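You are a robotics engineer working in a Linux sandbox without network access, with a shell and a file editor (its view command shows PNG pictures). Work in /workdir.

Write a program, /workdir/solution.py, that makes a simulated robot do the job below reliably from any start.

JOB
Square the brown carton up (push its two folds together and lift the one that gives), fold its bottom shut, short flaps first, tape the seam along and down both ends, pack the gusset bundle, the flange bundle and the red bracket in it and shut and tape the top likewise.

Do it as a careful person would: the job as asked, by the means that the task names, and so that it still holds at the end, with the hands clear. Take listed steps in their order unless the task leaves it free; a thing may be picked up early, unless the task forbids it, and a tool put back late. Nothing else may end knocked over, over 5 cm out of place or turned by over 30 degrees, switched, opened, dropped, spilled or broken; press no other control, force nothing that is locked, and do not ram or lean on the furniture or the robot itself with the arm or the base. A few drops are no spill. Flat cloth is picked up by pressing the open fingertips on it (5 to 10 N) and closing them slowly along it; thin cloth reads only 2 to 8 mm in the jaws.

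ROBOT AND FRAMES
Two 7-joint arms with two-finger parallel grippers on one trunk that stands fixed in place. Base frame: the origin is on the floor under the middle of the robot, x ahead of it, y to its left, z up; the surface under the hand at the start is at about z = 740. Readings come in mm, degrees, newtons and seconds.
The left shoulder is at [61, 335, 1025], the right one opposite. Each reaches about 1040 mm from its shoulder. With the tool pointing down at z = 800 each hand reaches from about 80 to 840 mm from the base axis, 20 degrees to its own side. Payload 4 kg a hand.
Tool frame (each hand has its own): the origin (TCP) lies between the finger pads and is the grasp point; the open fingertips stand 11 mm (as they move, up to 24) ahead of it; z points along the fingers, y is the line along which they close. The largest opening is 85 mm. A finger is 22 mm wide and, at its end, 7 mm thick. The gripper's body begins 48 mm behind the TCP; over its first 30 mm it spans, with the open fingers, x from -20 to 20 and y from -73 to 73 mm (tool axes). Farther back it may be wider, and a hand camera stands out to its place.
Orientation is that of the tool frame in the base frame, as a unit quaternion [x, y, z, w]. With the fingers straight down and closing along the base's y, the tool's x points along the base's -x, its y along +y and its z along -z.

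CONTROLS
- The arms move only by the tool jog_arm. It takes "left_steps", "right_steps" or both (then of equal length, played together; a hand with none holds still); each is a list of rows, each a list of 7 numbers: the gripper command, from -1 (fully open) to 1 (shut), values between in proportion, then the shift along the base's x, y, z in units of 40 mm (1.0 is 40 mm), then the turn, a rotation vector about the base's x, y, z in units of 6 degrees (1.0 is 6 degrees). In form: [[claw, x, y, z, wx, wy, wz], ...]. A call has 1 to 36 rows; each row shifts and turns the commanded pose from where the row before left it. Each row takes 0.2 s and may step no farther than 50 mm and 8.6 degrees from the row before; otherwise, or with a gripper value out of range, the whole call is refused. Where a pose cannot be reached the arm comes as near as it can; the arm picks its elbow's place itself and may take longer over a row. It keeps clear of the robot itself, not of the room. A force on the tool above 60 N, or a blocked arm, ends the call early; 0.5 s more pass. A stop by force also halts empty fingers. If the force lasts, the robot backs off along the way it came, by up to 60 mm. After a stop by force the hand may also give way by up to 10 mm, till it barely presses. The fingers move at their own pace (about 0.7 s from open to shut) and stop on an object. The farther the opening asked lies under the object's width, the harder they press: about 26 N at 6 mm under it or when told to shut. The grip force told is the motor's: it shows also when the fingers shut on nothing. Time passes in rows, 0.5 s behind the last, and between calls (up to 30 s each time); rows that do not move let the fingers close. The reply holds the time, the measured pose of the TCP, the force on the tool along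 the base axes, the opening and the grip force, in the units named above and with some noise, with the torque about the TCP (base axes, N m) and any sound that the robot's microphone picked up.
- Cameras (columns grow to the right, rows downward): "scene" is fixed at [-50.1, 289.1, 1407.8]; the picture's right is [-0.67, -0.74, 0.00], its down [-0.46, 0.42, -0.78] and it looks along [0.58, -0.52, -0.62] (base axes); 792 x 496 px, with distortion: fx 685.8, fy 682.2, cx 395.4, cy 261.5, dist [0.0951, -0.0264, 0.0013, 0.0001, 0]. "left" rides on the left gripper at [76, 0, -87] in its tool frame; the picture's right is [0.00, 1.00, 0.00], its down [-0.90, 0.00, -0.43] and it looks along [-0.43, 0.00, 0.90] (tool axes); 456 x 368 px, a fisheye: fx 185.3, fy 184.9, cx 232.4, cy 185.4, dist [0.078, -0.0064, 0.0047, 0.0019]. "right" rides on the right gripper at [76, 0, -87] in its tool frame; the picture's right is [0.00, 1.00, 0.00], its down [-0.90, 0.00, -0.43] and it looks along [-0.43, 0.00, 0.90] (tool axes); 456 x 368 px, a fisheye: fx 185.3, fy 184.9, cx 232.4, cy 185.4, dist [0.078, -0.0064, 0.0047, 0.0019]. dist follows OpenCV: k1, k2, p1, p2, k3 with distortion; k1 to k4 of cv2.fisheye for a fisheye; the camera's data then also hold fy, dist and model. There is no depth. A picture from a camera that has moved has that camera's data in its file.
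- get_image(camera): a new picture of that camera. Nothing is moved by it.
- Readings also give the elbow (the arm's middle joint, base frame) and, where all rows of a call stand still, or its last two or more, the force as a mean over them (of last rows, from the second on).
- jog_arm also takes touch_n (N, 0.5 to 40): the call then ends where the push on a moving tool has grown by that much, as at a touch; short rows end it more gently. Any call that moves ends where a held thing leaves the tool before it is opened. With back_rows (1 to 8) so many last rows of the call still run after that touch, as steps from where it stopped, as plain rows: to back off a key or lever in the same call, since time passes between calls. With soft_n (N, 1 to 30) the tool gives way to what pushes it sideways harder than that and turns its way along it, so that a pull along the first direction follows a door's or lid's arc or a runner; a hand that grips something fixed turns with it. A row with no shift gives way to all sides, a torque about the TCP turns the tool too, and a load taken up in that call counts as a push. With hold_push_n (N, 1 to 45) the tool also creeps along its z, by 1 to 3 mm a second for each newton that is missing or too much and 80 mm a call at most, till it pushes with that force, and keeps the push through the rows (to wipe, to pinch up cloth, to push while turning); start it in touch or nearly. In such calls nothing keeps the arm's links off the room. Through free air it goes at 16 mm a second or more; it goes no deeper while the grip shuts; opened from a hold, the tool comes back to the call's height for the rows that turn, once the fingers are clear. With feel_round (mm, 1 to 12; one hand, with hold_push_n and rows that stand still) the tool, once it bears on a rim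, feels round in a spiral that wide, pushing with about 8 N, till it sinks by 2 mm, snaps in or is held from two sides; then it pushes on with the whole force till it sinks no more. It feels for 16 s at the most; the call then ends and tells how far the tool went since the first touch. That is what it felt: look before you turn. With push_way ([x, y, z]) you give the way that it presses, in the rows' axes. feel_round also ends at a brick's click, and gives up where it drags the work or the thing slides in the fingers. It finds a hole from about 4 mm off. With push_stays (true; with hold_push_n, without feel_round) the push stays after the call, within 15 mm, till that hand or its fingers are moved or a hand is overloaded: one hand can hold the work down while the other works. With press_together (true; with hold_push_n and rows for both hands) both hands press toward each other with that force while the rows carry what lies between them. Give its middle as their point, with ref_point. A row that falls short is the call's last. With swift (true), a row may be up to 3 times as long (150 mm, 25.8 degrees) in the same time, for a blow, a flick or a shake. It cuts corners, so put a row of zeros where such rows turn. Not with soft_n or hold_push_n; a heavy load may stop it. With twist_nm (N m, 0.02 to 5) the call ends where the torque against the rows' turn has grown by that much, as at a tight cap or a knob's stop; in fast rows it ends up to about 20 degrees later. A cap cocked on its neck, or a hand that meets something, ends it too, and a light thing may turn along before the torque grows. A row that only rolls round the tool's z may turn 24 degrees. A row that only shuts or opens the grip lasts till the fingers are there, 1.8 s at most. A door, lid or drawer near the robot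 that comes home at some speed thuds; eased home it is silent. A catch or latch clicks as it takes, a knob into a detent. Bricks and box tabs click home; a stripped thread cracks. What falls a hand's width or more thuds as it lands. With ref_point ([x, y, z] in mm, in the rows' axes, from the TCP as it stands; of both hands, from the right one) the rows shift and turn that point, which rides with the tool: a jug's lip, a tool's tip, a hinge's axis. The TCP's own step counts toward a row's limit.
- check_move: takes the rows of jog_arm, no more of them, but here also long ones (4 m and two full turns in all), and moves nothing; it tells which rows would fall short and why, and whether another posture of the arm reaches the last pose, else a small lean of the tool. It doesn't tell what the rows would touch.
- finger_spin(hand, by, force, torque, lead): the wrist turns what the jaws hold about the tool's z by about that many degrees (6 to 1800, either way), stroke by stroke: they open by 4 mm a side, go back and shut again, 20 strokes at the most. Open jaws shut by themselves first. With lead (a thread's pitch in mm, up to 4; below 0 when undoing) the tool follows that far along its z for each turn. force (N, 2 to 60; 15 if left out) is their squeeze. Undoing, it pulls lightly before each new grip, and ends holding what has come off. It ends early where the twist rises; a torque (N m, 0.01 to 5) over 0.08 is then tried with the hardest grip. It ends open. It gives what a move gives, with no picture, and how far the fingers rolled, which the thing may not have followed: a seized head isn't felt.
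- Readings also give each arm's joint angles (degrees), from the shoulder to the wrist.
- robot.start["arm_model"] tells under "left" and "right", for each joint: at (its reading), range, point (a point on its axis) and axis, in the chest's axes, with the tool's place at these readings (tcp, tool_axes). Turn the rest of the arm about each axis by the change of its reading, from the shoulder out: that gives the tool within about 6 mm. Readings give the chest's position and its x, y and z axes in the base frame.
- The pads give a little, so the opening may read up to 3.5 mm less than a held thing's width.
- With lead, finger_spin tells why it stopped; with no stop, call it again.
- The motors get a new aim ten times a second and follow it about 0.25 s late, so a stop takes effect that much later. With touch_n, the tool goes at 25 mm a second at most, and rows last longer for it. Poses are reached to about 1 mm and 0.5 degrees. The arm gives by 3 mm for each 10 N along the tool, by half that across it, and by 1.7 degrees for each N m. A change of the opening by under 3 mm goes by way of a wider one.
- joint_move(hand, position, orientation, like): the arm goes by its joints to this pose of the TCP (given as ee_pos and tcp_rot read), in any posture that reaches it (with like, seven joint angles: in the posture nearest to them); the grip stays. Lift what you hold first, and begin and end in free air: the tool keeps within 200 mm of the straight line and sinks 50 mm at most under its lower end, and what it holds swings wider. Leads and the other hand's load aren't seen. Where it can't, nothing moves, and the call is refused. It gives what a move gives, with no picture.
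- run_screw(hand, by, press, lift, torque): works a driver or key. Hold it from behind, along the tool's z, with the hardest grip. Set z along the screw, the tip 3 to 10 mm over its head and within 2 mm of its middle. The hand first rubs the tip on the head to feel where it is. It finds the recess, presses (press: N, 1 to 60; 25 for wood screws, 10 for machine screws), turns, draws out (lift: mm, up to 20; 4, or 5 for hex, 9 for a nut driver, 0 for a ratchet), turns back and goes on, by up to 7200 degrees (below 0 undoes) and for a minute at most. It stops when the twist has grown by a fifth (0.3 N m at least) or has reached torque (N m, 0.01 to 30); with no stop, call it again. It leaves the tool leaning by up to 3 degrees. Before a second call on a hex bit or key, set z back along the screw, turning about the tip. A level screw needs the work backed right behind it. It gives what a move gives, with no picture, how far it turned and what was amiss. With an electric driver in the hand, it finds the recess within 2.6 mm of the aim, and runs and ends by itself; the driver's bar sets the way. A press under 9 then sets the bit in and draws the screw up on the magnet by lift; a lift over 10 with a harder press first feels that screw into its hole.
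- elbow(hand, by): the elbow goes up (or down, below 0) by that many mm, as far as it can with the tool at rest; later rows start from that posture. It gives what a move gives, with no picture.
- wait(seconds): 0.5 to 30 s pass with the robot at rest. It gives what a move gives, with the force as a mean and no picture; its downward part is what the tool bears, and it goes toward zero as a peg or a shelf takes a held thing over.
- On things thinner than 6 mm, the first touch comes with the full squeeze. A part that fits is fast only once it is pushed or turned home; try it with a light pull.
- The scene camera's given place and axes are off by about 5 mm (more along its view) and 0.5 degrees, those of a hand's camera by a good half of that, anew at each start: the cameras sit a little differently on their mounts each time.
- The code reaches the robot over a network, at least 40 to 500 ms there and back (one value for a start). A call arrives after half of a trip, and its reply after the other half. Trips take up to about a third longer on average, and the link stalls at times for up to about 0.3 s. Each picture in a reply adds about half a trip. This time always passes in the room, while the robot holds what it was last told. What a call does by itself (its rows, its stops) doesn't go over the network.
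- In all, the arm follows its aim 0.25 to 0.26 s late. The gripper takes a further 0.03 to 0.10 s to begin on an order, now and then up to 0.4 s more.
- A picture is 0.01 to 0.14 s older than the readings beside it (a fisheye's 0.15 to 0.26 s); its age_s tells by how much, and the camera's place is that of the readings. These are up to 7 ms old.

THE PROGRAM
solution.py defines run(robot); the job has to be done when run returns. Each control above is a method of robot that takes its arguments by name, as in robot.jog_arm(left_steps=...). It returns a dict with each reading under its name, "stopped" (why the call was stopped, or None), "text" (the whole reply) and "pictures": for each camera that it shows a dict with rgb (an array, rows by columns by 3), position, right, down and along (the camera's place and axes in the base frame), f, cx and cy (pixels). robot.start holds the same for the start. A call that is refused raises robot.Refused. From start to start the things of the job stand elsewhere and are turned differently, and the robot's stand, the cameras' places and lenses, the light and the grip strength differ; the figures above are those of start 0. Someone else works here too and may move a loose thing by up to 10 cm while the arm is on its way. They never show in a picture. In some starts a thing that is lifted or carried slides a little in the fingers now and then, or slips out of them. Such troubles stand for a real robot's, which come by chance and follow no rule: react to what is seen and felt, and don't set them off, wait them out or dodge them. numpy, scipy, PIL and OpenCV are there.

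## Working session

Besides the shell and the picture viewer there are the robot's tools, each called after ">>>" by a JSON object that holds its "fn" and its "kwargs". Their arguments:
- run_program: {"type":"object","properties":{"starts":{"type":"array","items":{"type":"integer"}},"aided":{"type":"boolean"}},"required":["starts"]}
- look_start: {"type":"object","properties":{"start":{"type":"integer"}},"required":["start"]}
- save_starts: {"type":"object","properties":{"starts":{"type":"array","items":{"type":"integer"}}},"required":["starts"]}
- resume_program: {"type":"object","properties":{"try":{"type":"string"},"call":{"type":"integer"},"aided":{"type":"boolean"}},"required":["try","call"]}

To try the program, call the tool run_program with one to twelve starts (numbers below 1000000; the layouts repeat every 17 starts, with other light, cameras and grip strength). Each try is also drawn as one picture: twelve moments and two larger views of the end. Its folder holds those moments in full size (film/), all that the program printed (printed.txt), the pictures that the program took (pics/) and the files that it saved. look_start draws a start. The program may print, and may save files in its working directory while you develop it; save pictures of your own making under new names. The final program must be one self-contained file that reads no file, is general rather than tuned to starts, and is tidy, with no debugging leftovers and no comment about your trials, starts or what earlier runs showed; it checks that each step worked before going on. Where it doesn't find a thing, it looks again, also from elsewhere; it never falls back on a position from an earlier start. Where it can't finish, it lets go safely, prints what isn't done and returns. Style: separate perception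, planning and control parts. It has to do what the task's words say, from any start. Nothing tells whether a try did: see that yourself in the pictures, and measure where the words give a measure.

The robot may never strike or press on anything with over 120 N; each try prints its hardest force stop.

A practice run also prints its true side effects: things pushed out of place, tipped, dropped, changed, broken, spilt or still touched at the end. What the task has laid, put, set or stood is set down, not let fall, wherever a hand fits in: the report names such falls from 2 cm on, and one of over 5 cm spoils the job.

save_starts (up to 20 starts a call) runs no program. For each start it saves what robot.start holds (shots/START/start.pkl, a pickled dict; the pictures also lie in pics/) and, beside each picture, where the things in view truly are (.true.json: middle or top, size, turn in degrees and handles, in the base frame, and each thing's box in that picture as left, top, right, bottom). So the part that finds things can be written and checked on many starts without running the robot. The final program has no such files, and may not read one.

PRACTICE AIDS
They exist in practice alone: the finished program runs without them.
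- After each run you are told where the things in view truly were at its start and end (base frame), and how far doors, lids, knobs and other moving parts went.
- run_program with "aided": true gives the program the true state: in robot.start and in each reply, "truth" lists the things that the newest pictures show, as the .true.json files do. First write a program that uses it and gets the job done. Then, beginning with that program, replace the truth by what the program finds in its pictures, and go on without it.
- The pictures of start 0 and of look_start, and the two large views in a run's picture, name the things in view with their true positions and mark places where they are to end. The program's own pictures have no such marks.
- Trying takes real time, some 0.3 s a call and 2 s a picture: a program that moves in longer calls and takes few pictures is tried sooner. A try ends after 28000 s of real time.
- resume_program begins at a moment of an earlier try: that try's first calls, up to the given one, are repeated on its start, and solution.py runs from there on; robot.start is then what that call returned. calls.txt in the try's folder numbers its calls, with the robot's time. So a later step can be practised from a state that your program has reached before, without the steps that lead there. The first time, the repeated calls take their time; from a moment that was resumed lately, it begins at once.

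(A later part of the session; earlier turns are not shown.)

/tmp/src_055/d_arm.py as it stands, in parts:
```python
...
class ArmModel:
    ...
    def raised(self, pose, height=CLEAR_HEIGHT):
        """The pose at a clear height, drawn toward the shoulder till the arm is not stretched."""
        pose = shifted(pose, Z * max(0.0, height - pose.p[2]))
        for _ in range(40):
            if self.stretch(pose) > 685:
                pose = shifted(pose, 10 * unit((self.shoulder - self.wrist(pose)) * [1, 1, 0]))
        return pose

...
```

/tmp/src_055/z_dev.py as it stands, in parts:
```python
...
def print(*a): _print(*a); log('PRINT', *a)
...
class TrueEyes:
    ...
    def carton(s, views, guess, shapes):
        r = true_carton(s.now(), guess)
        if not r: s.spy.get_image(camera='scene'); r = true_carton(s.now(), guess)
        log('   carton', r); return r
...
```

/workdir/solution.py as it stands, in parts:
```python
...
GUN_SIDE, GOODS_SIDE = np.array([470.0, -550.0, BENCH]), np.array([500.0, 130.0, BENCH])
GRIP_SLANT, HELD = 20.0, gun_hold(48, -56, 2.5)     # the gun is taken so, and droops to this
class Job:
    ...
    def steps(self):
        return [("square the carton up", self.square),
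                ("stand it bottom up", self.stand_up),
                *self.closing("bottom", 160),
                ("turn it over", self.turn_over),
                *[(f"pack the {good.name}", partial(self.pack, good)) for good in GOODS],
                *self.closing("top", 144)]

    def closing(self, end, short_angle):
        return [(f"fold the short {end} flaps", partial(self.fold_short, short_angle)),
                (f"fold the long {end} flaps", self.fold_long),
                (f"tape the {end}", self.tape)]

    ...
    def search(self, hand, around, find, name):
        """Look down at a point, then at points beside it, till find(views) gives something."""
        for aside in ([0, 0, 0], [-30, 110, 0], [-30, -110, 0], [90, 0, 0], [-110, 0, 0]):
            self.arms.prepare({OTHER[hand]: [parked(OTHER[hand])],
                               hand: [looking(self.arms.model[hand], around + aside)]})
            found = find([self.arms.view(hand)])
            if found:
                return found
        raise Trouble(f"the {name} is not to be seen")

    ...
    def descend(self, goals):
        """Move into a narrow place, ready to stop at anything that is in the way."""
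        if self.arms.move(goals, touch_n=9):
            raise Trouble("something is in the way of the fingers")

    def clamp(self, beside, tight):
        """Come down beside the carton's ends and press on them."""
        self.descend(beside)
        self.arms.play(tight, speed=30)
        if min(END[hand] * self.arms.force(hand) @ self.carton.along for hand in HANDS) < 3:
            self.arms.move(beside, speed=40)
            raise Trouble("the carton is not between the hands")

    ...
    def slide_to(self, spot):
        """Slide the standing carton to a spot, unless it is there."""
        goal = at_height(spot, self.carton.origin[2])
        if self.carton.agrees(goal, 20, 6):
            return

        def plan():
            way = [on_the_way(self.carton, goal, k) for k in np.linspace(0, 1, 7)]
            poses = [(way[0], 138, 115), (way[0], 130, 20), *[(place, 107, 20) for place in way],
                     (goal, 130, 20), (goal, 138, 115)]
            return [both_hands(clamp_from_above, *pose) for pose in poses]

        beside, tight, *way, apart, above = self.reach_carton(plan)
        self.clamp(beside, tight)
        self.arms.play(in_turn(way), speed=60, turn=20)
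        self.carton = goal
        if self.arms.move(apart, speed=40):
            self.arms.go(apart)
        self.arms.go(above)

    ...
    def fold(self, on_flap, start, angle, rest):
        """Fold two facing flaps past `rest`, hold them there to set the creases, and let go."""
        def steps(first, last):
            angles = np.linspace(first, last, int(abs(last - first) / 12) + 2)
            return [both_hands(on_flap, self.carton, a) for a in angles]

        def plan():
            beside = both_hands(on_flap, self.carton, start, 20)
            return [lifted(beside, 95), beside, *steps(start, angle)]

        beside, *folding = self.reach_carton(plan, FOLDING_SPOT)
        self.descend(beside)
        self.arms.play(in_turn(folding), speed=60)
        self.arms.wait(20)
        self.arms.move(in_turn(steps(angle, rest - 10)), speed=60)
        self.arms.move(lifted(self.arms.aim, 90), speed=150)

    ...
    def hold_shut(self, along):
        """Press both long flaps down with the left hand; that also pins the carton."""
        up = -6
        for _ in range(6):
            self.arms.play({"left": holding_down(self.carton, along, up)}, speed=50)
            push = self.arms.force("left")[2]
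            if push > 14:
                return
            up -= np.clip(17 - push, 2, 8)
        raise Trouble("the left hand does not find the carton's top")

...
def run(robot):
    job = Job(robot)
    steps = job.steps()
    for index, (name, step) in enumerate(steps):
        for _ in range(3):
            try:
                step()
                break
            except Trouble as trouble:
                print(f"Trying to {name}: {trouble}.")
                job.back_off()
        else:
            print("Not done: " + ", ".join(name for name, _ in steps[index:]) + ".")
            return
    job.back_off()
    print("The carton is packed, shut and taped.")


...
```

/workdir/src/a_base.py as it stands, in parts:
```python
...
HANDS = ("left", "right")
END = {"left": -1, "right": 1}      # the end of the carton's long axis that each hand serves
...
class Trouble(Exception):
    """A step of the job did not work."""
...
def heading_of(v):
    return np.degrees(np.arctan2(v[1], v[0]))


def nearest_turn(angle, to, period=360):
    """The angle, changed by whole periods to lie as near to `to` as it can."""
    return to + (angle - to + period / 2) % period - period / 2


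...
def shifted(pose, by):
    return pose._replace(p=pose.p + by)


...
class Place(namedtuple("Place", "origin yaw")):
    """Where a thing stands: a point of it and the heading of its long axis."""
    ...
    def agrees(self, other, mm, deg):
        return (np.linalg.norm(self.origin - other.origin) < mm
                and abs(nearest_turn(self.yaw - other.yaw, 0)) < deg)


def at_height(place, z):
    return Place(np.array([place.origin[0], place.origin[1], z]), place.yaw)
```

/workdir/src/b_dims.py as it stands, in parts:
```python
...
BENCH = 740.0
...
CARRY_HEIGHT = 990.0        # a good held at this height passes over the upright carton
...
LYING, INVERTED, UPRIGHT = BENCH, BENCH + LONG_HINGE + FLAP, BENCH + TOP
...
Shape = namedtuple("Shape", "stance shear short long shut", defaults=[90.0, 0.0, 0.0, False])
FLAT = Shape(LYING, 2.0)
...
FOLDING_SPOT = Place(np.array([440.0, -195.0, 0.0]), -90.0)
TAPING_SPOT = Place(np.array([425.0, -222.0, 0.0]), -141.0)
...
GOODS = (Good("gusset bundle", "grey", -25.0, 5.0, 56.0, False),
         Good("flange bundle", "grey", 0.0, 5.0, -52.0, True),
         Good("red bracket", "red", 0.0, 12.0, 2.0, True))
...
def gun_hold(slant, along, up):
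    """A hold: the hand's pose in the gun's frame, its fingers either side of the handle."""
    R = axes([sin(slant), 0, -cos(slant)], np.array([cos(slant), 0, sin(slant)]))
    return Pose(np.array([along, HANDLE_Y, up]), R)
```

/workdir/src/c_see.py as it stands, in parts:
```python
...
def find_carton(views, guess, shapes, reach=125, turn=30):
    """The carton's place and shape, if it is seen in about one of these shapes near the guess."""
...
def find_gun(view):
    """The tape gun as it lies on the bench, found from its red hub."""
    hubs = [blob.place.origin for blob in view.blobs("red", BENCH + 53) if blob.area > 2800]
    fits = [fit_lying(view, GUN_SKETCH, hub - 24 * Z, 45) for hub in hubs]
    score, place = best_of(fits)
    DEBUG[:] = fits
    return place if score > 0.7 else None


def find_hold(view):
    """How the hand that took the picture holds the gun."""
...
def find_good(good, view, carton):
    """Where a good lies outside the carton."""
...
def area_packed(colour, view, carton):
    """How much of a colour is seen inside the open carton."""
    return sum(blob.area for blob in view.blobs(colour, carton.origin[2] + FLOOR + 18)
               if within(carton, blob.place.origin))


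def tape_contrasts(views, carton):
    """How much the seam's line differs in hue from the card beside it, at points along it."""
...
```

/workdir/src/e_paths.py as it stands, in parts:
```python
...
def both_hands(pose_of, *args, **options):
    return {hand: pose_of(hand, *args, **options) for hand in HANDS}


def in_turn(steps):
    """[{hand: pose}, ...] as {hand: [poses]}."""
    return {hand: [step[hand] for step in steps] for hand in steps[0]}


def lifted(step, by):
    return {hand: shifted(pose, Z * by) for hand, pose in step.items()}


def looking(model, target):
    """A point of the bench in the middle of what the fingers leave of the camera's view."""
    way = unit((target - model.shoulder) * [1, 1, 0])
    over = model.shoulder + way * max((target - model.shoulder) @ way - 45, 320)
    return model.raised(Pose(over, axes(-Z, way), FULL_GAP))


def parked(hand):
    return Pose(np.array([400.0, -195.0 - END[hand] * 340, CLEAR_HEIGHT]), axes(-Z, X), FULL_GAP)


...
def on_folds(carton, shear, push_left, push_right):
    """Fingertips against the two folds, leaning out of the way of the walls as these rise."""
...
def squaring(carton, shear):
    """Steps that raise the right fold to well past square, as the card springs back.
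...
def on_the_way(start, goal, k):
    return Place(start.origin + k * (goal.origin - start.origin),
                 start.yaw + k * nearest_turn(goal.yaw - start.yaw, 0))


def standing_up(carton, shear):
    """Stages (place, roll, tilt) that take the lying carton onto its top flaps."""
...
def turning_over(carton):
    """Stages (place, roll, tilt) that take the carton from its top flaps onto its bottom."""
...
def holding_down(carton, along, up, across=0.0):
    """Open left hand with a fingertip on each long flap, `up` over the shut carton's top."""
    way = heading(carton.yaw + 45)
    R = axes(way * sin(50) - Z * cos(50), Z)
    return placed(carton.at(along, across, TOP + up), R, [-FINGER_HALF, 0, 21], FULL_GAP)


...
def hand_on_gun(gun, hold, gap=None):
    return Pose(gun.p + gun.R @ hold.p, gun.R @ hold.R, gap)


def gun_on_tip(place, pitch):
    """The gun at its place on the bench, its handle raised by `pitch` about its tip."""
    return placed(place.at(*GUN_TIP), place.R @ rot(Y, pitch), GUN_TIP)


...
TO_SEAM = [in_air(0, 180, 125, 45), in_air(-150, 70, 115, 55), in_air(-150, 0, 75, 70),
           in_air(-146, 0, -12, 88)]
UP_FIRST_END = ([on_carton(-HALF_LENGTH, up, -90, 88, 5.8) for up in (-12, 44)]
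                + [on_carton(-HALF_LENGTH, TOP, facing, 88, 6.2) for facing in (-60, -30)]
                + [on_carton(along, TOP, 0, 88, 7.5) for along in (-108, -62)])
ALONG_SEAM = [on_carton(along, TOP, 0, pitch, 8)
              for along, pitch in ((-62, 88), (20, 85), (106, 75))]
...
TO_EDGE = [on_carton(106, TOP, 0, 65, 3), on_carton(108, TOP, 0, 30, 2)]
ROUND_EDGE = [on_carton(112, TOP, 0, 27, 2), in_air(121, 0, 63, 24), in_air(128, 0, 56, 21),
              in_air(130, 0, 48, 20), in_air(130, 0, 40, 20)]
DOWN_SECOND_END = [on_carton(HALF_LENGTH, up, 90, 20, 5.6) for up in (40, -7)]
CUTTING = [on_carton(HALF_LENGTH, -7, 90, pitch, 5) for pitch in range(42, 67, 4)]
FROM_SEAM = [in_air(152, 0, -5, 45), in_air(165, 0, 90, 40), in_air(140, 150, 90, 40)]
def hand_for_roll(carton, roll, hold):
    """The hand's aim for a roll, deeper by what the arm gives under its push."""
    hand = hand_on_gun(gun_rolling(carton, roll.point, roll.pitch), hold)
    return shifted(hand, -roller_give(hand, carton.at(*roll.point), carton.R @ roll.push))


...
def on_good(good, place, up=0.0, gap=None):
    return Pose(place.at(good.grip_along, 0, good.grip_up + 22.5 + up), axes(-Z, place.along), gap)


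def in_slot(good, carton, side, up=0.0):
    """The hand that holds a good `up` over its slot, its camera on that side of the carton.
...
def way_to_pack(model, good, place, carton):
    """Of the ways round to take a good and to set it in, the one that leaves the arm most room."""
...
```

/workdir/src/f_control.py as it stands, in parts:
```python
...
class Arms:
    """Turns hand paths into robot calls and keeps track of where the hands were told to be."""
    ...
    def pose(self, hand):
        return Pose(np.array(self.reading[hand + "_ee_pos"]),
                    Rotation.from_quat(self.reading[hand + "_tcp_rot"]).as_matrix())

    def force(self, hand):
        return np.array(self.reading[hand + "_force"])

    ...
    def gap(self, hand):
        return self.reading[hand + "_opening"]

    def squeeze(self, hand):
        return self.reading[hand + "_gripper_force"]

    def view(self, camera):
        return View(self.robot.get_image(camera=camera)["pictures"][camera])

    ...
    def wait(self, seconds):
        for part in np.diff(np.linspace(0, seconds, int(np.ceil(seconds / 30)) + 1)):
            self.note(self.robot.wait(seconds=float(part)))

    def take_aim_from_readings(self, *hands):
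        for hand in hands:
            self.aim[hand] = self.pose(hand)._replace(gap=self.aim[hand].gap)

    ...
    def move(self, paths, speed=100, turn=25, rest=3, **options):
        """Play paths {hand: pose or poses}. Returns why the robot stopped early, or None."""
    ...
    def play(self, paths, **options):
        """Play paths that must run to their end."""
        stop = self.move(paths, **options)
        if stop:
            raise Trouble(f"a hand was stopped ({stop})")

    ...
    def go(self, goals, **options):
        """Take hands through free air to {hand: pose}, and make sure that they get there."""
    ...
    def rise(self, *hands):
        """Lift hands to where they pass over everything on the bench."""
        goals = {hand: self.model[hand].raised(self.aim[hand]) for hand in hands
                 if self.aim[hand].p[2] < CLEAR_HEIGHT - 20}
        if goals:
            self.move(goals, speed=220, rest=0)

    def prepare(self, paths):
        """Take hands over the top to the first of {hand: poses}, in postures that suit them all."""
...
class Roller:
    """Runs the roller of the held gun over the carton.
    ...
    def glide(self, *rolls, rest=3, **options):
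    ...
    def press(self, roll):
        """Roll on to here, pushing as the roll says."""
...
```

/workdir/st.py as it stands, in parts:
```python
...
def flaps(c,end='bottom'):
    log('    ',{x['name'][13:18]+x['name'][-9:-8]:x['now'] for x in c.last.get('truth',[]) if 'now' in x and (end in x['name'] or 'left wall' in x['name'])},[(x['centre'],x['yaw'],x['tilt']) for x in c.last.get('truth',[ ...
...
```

```bash
cd /workdir; cat > src/g_steps.py <<'E'
# =============================================================================================
# The job
# =============================================================================================
OTHER = {"left": "right", "right": "left"}
ATTEMPTS = 5

# act() tries the step; done() looks whether it has worked.
Step = namedtuple("Step", "name act done")


class Worker:
    """What the parts of the job share: the arms, and the carton as it was last seen."""

    def __init__(self, robot):
        self.arms = Arms(robot)
        self.carton, self.shape = at_height(FOLDING_SPOT, LYING), None

    def search(self, hand, around, find, name):
        """Look down at a point, then at points beside it, till find(view, aside) gives something."""
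        for aside in np.array([[0, 0, 0], [-30, 130, 0], [-30, -130, 0], [110, 0, 0], [-110, 0, 0]]):
            self.arms.prepare({OTHER[hand]: [parked(OTHER[hand])],
                               hand: [looking(self.arms.model[hand], around + aside)]})
            found = find(self.arms.view(hand), aside)
            if found:
                return found
        raise Trouble(f"the {name} is not to be seen")

    def look_for_carton(self, *shapes):
        """Find the carton in one of these shapes, the likeliest first."""
        def find(view, aside):
            guess = Place(self.carton.origin + aside / 2, self.carton.yaw)
            return find_carton([view], guess, shapes, 90 if aside.any() else 30)

        self.carton, self.shape = self.search("right", self.carton.origin, find, "carton")
        return self.shape

    def carton_stayed(self, *hands):
        """Look at the carton from where the hands are: is it about where it was thought to be?"""
        before = self.carton
        found = find_carton([self.arms.view(hand) for hand in hands], before, [self.shape])
        if not found:
            raise Trouble("the carton is not as it was last seen")
        self.carton, self.shape = found[0], self.shape._replace(shear=found[1].shear)
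        return self.carton.agrees(before, 15, 6)

    def reach_carton(self, plan, spot=None):
        """Bring the hands to the first of the steps plan(), once the carton is seen to stay."""
        for _ in range(3):
            if spot:
                self.slide_to(spot)
            self.arms.prepare(in_turn(plan()))
            if self.carton_stayed(*plan()[0]):
                self.arms.go(plan()[0])
                return plan()[1:]
        raise Trouble("the carton does not stay where it was seen")

    def clamp(self, beside, tight):
        """Come down beside the carton's ends and press on them."""
        self.arms.descend(beside)
        self.arms.play(tight, speed=30)
        if min(END[hand] * self.arms.force(hand) @ self.carton.along for hand in HANDS) < 3:
            self.let_go()
            raise Trouble("the carton is not between the hands")

    def let_go(self):
        """Part the hands from the carton's ends and lift them past it."""
        left, right = (self.arms.pose(hand).p for hand in HANDS)
        self.carton = Place((left + right) / 2, heading_of(right - left))
        aims = dict(self.arms.aim)
        apart, above = ({hand: shifted(aims[hand], END[hand] * out * self.carton.along + up * Z)
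                         for hand in HANDS} for out, up in ((25, 0), (45, 130)))
        if self.arms.move(apart, speed=40):
            self.arms.go(apart)
        self.arms.go(above)

    def slide_to(self, spot):
        """Slide the standing carton to a spot, unless it is there."""
        goal = at_height(spot, self.shape.stance)
        if self.carton.agrees(goal, 20, 6):
            return

        def plan():
            way = [on_the_way(self.carton, goal, k) for k in np.linspace(0, 1, 7)]
            poses = [(way[0], 138, 115), (way[0], 130, 20), *[(place, 107, 20) for place in way]]
            return [both_hands(clamp_from_above, *pose) for pose in poses]

        beside, tight, *way = self.reach_carton(plan)
        self.clamp(beside, tight)
        self.arms.move(in_turn(way), speed=60, turn=20)
        self.let_go()
        self.carton = goal


class Forming(Worker):
    """Squaring the carton, standing it up and turning it over, and folding its flaps."""

    def square(self):
        arms = self.arms
        if not self.shape:
            self.look_for_carton(FLAT)
        shear = self.shape.shear

        def plan():
            return [lifted(on_folds(self.carton, shear, -16, -16), 100),
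                    on_folds(self.carton, shear, -9, -9), *squaring(self.carton, shear)[0]]

        beside, *raising = self.reach_carton(plan)
        arms.descend(beside)
        arms.play(on_folds(self.carton, shear, *((18, 13) if shear < 10 else (5, 2))), speed=25)
        arms.play(in_turn(raising[:3]), speed=40, rest=2)
        arms.play(in_turn(raising[3:]), speed=60)
        self.carton = squaring(self.carton, shear)[1]
        arms.move({"right": shifted(raising[-1]["right"], 48 * Z + 15 * self.carton.along)}, speed=30)
        arms.move({"right": shifted(arms.aim["right"], 60 * Z),
                   "left": shifted(arms.aim["left"], 100 * Z - 30 * self.carton.along)})

    def is_square(self):
        return self.look_for_carton(*ON_ITS_SIDE).shear > SQUARE_ENOUGH

    def carry(self, stages, spot=None):
        """Clamp the carton between the hands, take it through stages() and set it down."""
        def clamps(stage, half):
            return both_hands(clamp_from_side, stage[0], half, *stage[1:])

        def plan():
            first, *others = stages()
            return [lifted(clamps((*first[:2], first[2] + 15), 145), 110), clamps(first, 135),
                    *[clamps(stage, 105) for stage in (first, *others)]]

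        beside, tight, *way, down = self.reach_carton(plan, spot)
        self.clamp(beside, tight)
        if not self.arms.move(in_turn(way), turn=28):
            self.arms.move(down, speed=15, touch_n=4)
        self.let_go()

    def stand_up(self):
        if self.shape.shear < SQUARE_ENOUGH:
            self.square()
        else:
            self.carry(lambda: standing_up(self.carton, self.shape.shear))

    def is_inverted(self):
        return self.look_for_carton(Shape(INVERTED), *ON_ITS_SIDE).stance == INVERTED

    def turn_over(self):
        if self.shape.stance == LYING:
            self.stand_up()
        else:
            self.carry(lambda: turning_over(self.carton), FOLDING_SPOT)

    def is_upright(self):
        return self.look_for_carton(Shape(UPRIGHT), shut(INVERTED), shut(LYING)).stance == UPRIGHT

    def fold(self, on_flap, start, angle, rest):
        """Fold two facing flaps past `rest`, hold them there to set the creases, and let go."""
        def steps(first, last):
            angles = np.linspace(first, last, int(abs(last - first) / 12) + 2)
            return [both_hands(on_flap, self.carton, a) for a in angles]

        def plan():
            beside = both_hands(on_flap, self.carton, start, 20)
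            return [lifted(beside, 95), beside, *steps(start, angle)]

        beside, *folding = self.reach_carton(plan, FOLDING_SPOT)
        self.arms.descend(beside)
        self.arms.play(in_turn(folding), speed=60)
        self.arms.wait(20)
        self.arms.move(in_turn(steps(angle, rest - 10)), speed=60)
        self.arms.move(lifted(self.arms.aim, 90), speed=150)

    def fold_short(self):
        """The top flaps are not pushed as deep as the bottom ones, for the goods lie under them."""
        deepest = 160 if self.shape.stance == INVERTED else 144
        self.fold(on_short_flap, np.clip(self.shape.short, 0, 70), deepest, SHORT_REST)

    def short_are_folded(self):
        shapes = [Shape(self.shape.stance, 90, short) for short in (SHORT_REST, 60, 30, 0)]
        return self.look_for_carton(*shapes).short > SHORT_REST - 12

    def fold_long(self):
        self.fold(on_long_flap, np.clip(self.shape.long, 0, 30), 96, LONG_REST)

    def long_are_folded(self):
        shapes = [Shape(self.shape.stance, 90, SHORT_REST, long) for long in (LONG_REST, 25, 0)]
        return self.look_for_carton(*shapes).long > LONG_REST - 11


class Taping(Worker):
    """Taking the tape gun, running it over the seam and putting it back."""

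    def __init__(self, robot):
        super().__init__(robot)
        self.gun_near = GUN_SIDE    # where to look for the gun
        self.gun_home = None        # where it was taken from, till it is seen to lie there again
        self.hold = None
        self.light_gap = 20.0

    def tape(self):
        self.slide_to(TAPING_SPOT)
        try:
            self.take_gun()
            self.lay_tape()
        finally:
            self.put_gun_down()

    def is_taped(self):
        stance = self.shape.stance
        ajar = [Shape(stance, 90, SHORT_REST, long) for long in (LONG_REST, 75)]
        if not self.look_for_carton(shut(stance), *ajar).shut:
            return False
        contrasts = tape_contrasts([self.arms.view("right")], self.carton)
        self.reach_carton(lambda: [both_hands(clamp_from_above, self.carton, 165, 115)])
        ends = tape_contrasts([self.arms.view(hand) for hand in HANDS], self.carton)
        return np.maximum(contrasts, ends).min() > TAPE_CONTRAST

    def return_gun(self):
        if self.gun_home:
            try:
                self.take_gun()
            finally:
                self.put_gun_down()

    def gun_is_back(self):
        return not self.gun_home

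    def take_gun(self):
        arms, grip = self.arms, gun_hold(GRIP_SLANT, -48, 4)
        for _ in range(3):
            place = self.search("right", self.gun_near, lambda view, _: find_gun(view), "tape gun")
            self.gun_near = place.origin
            on_handle = hand_on_gun(gun_on_tip(place, 0), grip, 45)
            arms.prepare({"right": [shifted(on_handle, -110 * on_handle.R[:, 2]), on_handle,
                                    shifted(on_handle, 250 * Z)]})
            seen = find_gun(arms.view("right"))
            if seen and seen.agrees(place, 15, 6):
                break
        else:
            raise Trouble("the tape gun does not stay where it was seen")
        on_handle = hand_on_gun(gun_on_tip(seen, 0), grip, 45)
        arms.go({"right": shifted(on_handle, -60 * on_handle.R[:, 2])})
        arms.descend({"right": on_handle})
        self.grip_lightly()
        self.gun_home, self.hold = self.gun_home or seen, grip
        # In a light grip the gun droops as it is lifted, till its handle rests against the hand.
        arms.play({"right": [hand_on_gun(gun_on_tip(seen, pitch), grip)._replace(R=on_handle.R)
                             for pitch in (10, 20, 29)]}, speed=60)
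        arms.grip("right", 0)
        arms.play({"right": shifted(arms.aim["right"], 120 * Z)})
        self.see_hold()

    def grip_lightly(self):
        self.arms.grip("right", self.light_gap)
        if self.arms.gap("right") < self.light_gap + 0.5 and self.arms.squeeze("right") < 1.5:
            self.arms.grip("right", self.light_gap - 3)
            if self.arms.squeeze("right") < 1.5:
                self.arms.grip("right", 45)
                raise Trouble("the tape gun's handle is not between the fingers")
        if self.arms.squeeze("right") < 7:
            self.light_gap -= 0.3 * (9 - self.arms.squeeze("right"))
            self.arms.grip("right", self.light_gap)

    def see_hold(self):
        hold = self.arms.holds("right") and find_hold(self.arms.view("right"))
        if not hold:
            raise Trouble("the tape gun is not seen in the hand")
        self.hold = hold

    def put_gun_down(self):
        """Lay the gun where it was taken from, if the hand still has it."""
        arms, home = self.arms, self.gun_home
        if not self.hold:
            return
        try:
            if arms.holds("right"):
                self.lay_gun(home)
        finally:
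            if not arms.holds("right"):
                self.gun_near = at_height(Place(arms.lost_at, 0), BENCH).origin
            self.hold = None
            arms.grip("right", 45)
            arms.move({"right": shifted(arms.aim["right"], -110 * arms.aim["right"].R[:, 2])})
        seen = find_gun(arms.view("right"))
        if seen and seen.agrees(home, 25, 15):
            self.gun_near, self.gun_home = seen.origin, None

    def lay_gun(self, place):
        arms = self.arms

        def on_tip(share):
            pitch = max(0.0, slant_of(self.hold) - GRIP_SLANT)
            R = hand_on_gun(gun_on_tip(place, pitch), self.hold).R
            return hand_on_gun(gun_on_tip(place, share * pitch), self.hold)._replace(R=R)

        arms.rise("left")
        arms.go({"right": shifted(on_tip(1), 140 * Z)}, turn=30)
        self.hold = find_hold(arms.view("right")) or self.hold
        arms.go({"right": shifted(on_tip(1), 15 * Z)})
        if arms.holds("right"):
            arms.move({"right": shifted(on_tip(1), -2 * Z)}, speed=30)
            arms.grip("right", self.light_gap)
            arms.move({"right": [on_tip(share) for share in (0.7, 0.4, 0.2, 0.05)]}, speed=50)

    def hold_shut(self, along):
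        """Press both long flaps down with the left hand; that also pins the carton."""
        up = -6
        for _ in range(6):
            self.arms.play({"left": holding_down(self.carton, along, up)}, speed=50)
            push = self.arms.force("left")[2]
            if push > 14:
                return
            up -= np.clip(17 - push, 2, 8)
        raise Trouble("the left hand does not find the carton's top")

    def leave_top(self, along):
        for up, across in ((30, 0), (60, -130)):
            self.arms.go({"left": holding_down(self.carton, along, up, across)}, speed=100)

    def bring_gun_to_seam(self):
        arms = self.arms
        self.reach_carton(lambda: [{"left": looking(arms.model["left"], self.carton.origin)}])
        if not self.carton.agrees(at_height(TAPING_SPOT, self.shape.stance), 30, 8):
            raise Trouble("the carton has been moved from where it is to be taped")
        arms.prepare({"left": [holding_down(self.carton, 75, 70, -150),
                               holding_down(self.carton, 75, -20)]})
        way = [hand_for_roll(self.carton, roll, self.hold) for roll in TO_SEAM]
        arms.go({"right": way[0]}, turn=30)
        arms.swing_elbow("right", TAPING_SWIVEL)
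        arms.play({"right": way[1:]}, speed=150, turn=30)
        self.see_hold()
        if slant_of(self.hold) < 35:
            raise Trouble("the tape gun has turned in the fingers")
        arms.go({"right": hand_for_roll(self.carton, TO_SEAM[-1], self.hold)})

    def lay_tape(self):
        arms = self.arms
        self.bring_gun_to_seam()
        arms.go({"left": holding_down(self.carton, 75, 70)})
        self.hold_shut(75)
        arms.wait(1.5)
        roller = Roller(arms, self.carton, self.hold, TO_SEAM[-1])
        roller.press(*UP_FIRST_END)
        self.leave_top(75)
        roller.press(*ALONG_SEAM)
        roller.glide(*TO_EDGE)
        arms.go({"left": holding_down(self.carton, 0, 30)})
        self.hold_shut(0)
        roller.glide(*ROUND_EDGE)
        roller.press(*DOWN_SECOND_END)
        arms.heard = ""
        for roll in CUTTING:
            roller.press(roll)
            if "snap" in arms.heard:
                break
        roller.glide(FROM_SEAM[0])
        arms.take_aim_from_readings("right")
        self.leave_top(0)
        arms.go({"left": parked("left")})
        arms.play({"right": [hand_for_roll(self.carton, roll, self.hold) for roll in FROM_SEAM[1:]]},
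                  speed=150, turn=30)


class Packing(Worker):
    """Taking the goods and setting them in the carton."""

    def __init__(self, robot):
        super().__init__(robot)
        self.filled = {good.colour: 0.0 for good in GOODS}      # areas seen in the carton
        self.dropped = {}                                       # where a good left the hand

    def pack(self, good):
        arms = self.arms
        self.slide_to(FOLDING_SPOT)
        place, side = self.take_good(good)
        try:
            for _ in range(3):
                arms.go({"left": in_slot(good, self.carton, side, 200)})
                if not arms.holds("left") or self.carton_stayed("left"):
                    self.set_down(lambda up: in_slot(good, self.carton, side, up), (200, 95, 30))
                    break
        except Trouble:
            self.set_down(lambda up: on_good(good, place, up), (230, 30))
            raise
        finally:
            if arms.aim["left"].gap == 0:
                self.dropped[good] = at_height(Place(arms.lost_at, 0), BENCH).origin

    def is_packed(self, good):
        self.reach_carton(lambda: [{"left": in_slot(GOODS[0], self.carton, 1, 200)._replace(gap=60)}])
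        area = area_packed(good.colour, self.arms.view("left"), self.carton)
        if area < self.filled[good.colour] + 600:
            return False
        self.filled[good.colour] = area
        return True

    def take_good(self, good):
        arms, model = self.arms, self.arms.model["left"]

        def find(view, _=None):
            return find_good(good, view, self.carton, self.dropped.get(good))

        for _ in range(3):
            place = self.search("left", self.dropped.get(good, GOODS_SIDE), find, good.name)
            place, side, path = way_to_pack(model, good, place, self.carton)
            arms.prepare({"left": path})
            seen = find(arms.view("left"))
            if seen and good.symmetric:
                seen = Place(seen.origin, nearest_turn(seen.yaw, place.yaw, 180))
            if seen and seen.agrees(place, 15, 8):
                break
        else:
            raise Trouble(f"the {good.name} does not stay where it was seen")
        arms.go({"left": on_good(good, seen, 45, 72)})
        arms.descend({"left": on_good(good, seen)})
        arms.grip("left", 0, rest=5)
        if not arms.holds("left"):
            raise Trouble(f"the {good.name} is not between the fingers")
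        arms.move({"left": [on_good(good, seen, 50), model.raised(on_good(good, seen), CARRY_HEIGHT)]})
        return seen, side

    def set_down(self, pose_at, heights):
        """Lower the good through pose_at(height) till it touches, and leave it there."""
        arms = self.arms
        if arms.holds("left"):
            arms.go({"left": pose_at(heights[0])})
            arms.move({"left": [pose_at(up) for up in heights[1:]]}, speed=80)
        if arms.holds("left"):
            arms.move({"left": pose_at(-8)}, speed=25, touch_n=5)
            arms.move({"left": shifted(arms.aim["left"], Z)._replace(gap=arms.gap("left") + 11)}, rest=4)
        arms.move({"left": shifted(arms.aim["left"], -60 * arms.aim["left"].R[:, 2])}, speed=60)
        arms.go({"left": pose_at(heights[0])})


class Job(Forming, Taping, Packing):
    def steps(self):
        return [Step("square the carton up", self.square, self.is_square),
                Step("stand it bottom up", self.stand_up, self.is_inverted),
                *self.closing("bottom"),
                Step("turn it over", self.turn_over, self.is_upright),
                *[Step(f"pack the {good.name}", partial(self.pack, good), partial(self.is_packed, good))
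                  for good in GOODS],
                *self.closing("top")]

    def closing(self, end):
        return [Step(f"fold the short {end} flaps", self.fold_short, self.short_are_folded),
                Step(f"fold the long {end} flaps", self.fold_long, self.long_are_folded),
                Step(f"tape the {end}", self.tape, self.is_taped),
                Step(f"put the tape gun back after the {end}", self.return_gun, self.gun_is_back)]

    def attempt(self, step, part):
        try:
            return part()
        except (Trouble, self.arms.robot.Refused) as trouble:
            print(f"Trying to {step.name}: {trouble}.")
            self.arms.rise(*HANDS)
            return False

    def perform(self, step):
        for _ in range(ATTEMPTS):
            self.attempt(step, step.act)
            if self.attempt(step, step.done):
                return True
            print(f"Not yet done: {step.name}.")
        return False


def run(robot):
    job = Job(robot)
    steps = job.steps()
    while steps and job.perform(steps[0]):
        steps.pop(0)
    job.arms.rise(*HANDS)
    if steps:
        print("Not done: " + ", ".join(step.name for step in steps) + ".")
    else:
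        print("The carton is packed, shut and taped.")
E
grep -h "grip_lightly" runs/055_start*/log.txt | sed -E 's/ q\[[^]]*\]//g' | cut -c1-100; grep -h -A4 "grip_lightly" runs/055_start14/log.txt | sed -E 's/ q\[[^]]*\]//g' | cut -c1-100;  grep -h "put_gun_back" runs/055_start14/log.txt | sed -E 's/ q\[[^]]*\]//g' | cut -c1-100
```

```text
[84] grip_lightly<take_gun 265s | r [494 -705 774] F[0.3 0.2 -0.1] g22/8 
[103] grip_lightly<take_gun 303s | r [526 -741 772] F[0.5 0.7 0.2] g22/8 
[347] grip_lightly<take_gun 919s | r [523 -744 773] F[0.5 -0.2 -0.1] g22/8 
[83] grip_lightly<take_gun 258s | r [402 -548 774] F[-0.4 -0.6 -0.1] g22/7 
[285] grip_lightly<take_gun 769s | r [402 -550 773] F[-0.8 0.7 3.3] g22/12 
[304] grip_lightly<take_gun 806s | r [379 -597 773] F[0. 0.7 0.1] g22/8 
[355] grip_lightly<take_gun 932s | r [277 -388 774] F[0.2 0.4 0.4] g22/8 
[86] grip_lightly<take_gun 258s | r [429 -490 775] F[-1. -0.2 0. ] g22/3 
[87] grip_lightly<take_gun 260s | r [429 -490 775] F[1.1 0.3 0.2] g22/9 
[297] grip_lightly<take_gun 769s | r [425 -492 776] F[0.3 0.6 -0.6] g22/9 
[81] grip_lightly<take_gun 254s | r [531 -542 773] F[0.5 0.1 0.2] g22/10 
[105] grip_lightly<take_gun 278s | r [456 -638 775] F[-0.2 0.4 0.2] g22/7 
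[106] grip_lightly<take_gun 280s | r [456 -638 775] F[-0.5 -0.2 0.2] g22/10 
[310] grip_lightly<take_gun 817s | r [449 -639 774] F[0.8 0.5 0.6] g22/11 
[86] grip_lightly<take_gun 258s | r [429 -490 775] F[-1. -0.2 0. ] g22/3 
[87] grip_lightly<take_gun 260s | r [429 -490 775] F[1.1 0.3 0.2] g22/9 
[88] take_gun<tape 263s | r [471 -497 865] F[1. 1.1 -3.6] g22/8 
[89] take_gun<tape 265s | r [470 -497 864] F[0.3 0.4 -3.6] g22/21 
[90] take_gun<tape 267s | r [470 -497 985] F[-1. 0.2 -5. ] g22/20 
   hold 47.2 [-57.1 -17.2   1.7]
--
[297] grip_lightly<take_gun 769s | r [425 -492 776] F[0.3 0.6 -0.6] g22/9 
[298] take_gun<tape 772s | r [465 -496 864] F[-0.5 -0.2 -4.6] g22/8 
[299] take_gun<tape 774s | r [465 -496 864] F[-0.3 0.3 -4. ] g22/20 
[300] take_gun<tape 776s | r [463 -497 986] F[-0.2 -0.8 -4.2] g22/20 
   hold 48.4 [-54.9 -16.8   2.7]
[145] put_gun_back<tape 402s | r [455 -496 999] F[0.3 0.4 -3.8] g22/20 
[146] put_gun_back<tape 404s | r [458 -495 875] F[-0.5 -0.7 -3.7] g22/20 
[147] put_gun_back<tape 405s | r [455 -495 859] F[-0.4 0. -3.6] g22/21 
[148] put_gun_back<tape 407s | r [455 -495 859] F[0.9 -0.2 -2.9] g22/10 
[149] put_gun_back<tape 410s | r [421 -491 777] F[0.6 -1. -0.9] g22/10 
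[150] put_gun_back<tape 412s | r [421 -491 776] F[-0.8 -0.5 0.7] g45/0 
[151] put_gun_back<tape 414s | r [398 -488 841] F[-0.2 -0.6 0. ] g45/0 
[344] put_gun_back<tape 888s | r [456 -494 1005] F[-0.6 -0.5 -5.1] g22/20 
[345] put_gun_back<tape 890s | r [453 -495 879] F[0.6 -0.1 -3.6] g22/20 
[346] put_gun_back<tape 892s | r [455 -494 863] F[0.8 0.1 -3.9] g22/20 
[347] put_gun_back<tape 894s | r [455 -494 862] F[-0.5 -0.5 -1.7] g22/10 
[348] put_gun_back<tape 897s | r [420 -491 779] F[0.8 0.2 -0.9] g22/8 
[349] put_gun_back<tape 898s | r [420 -491 778] F[0. 0.1 0.1] g45/0 
[350] put_gun_back<tape 901s | r [396 -488 845] F[-0.5 -0.3 1.4] g45/0 
```

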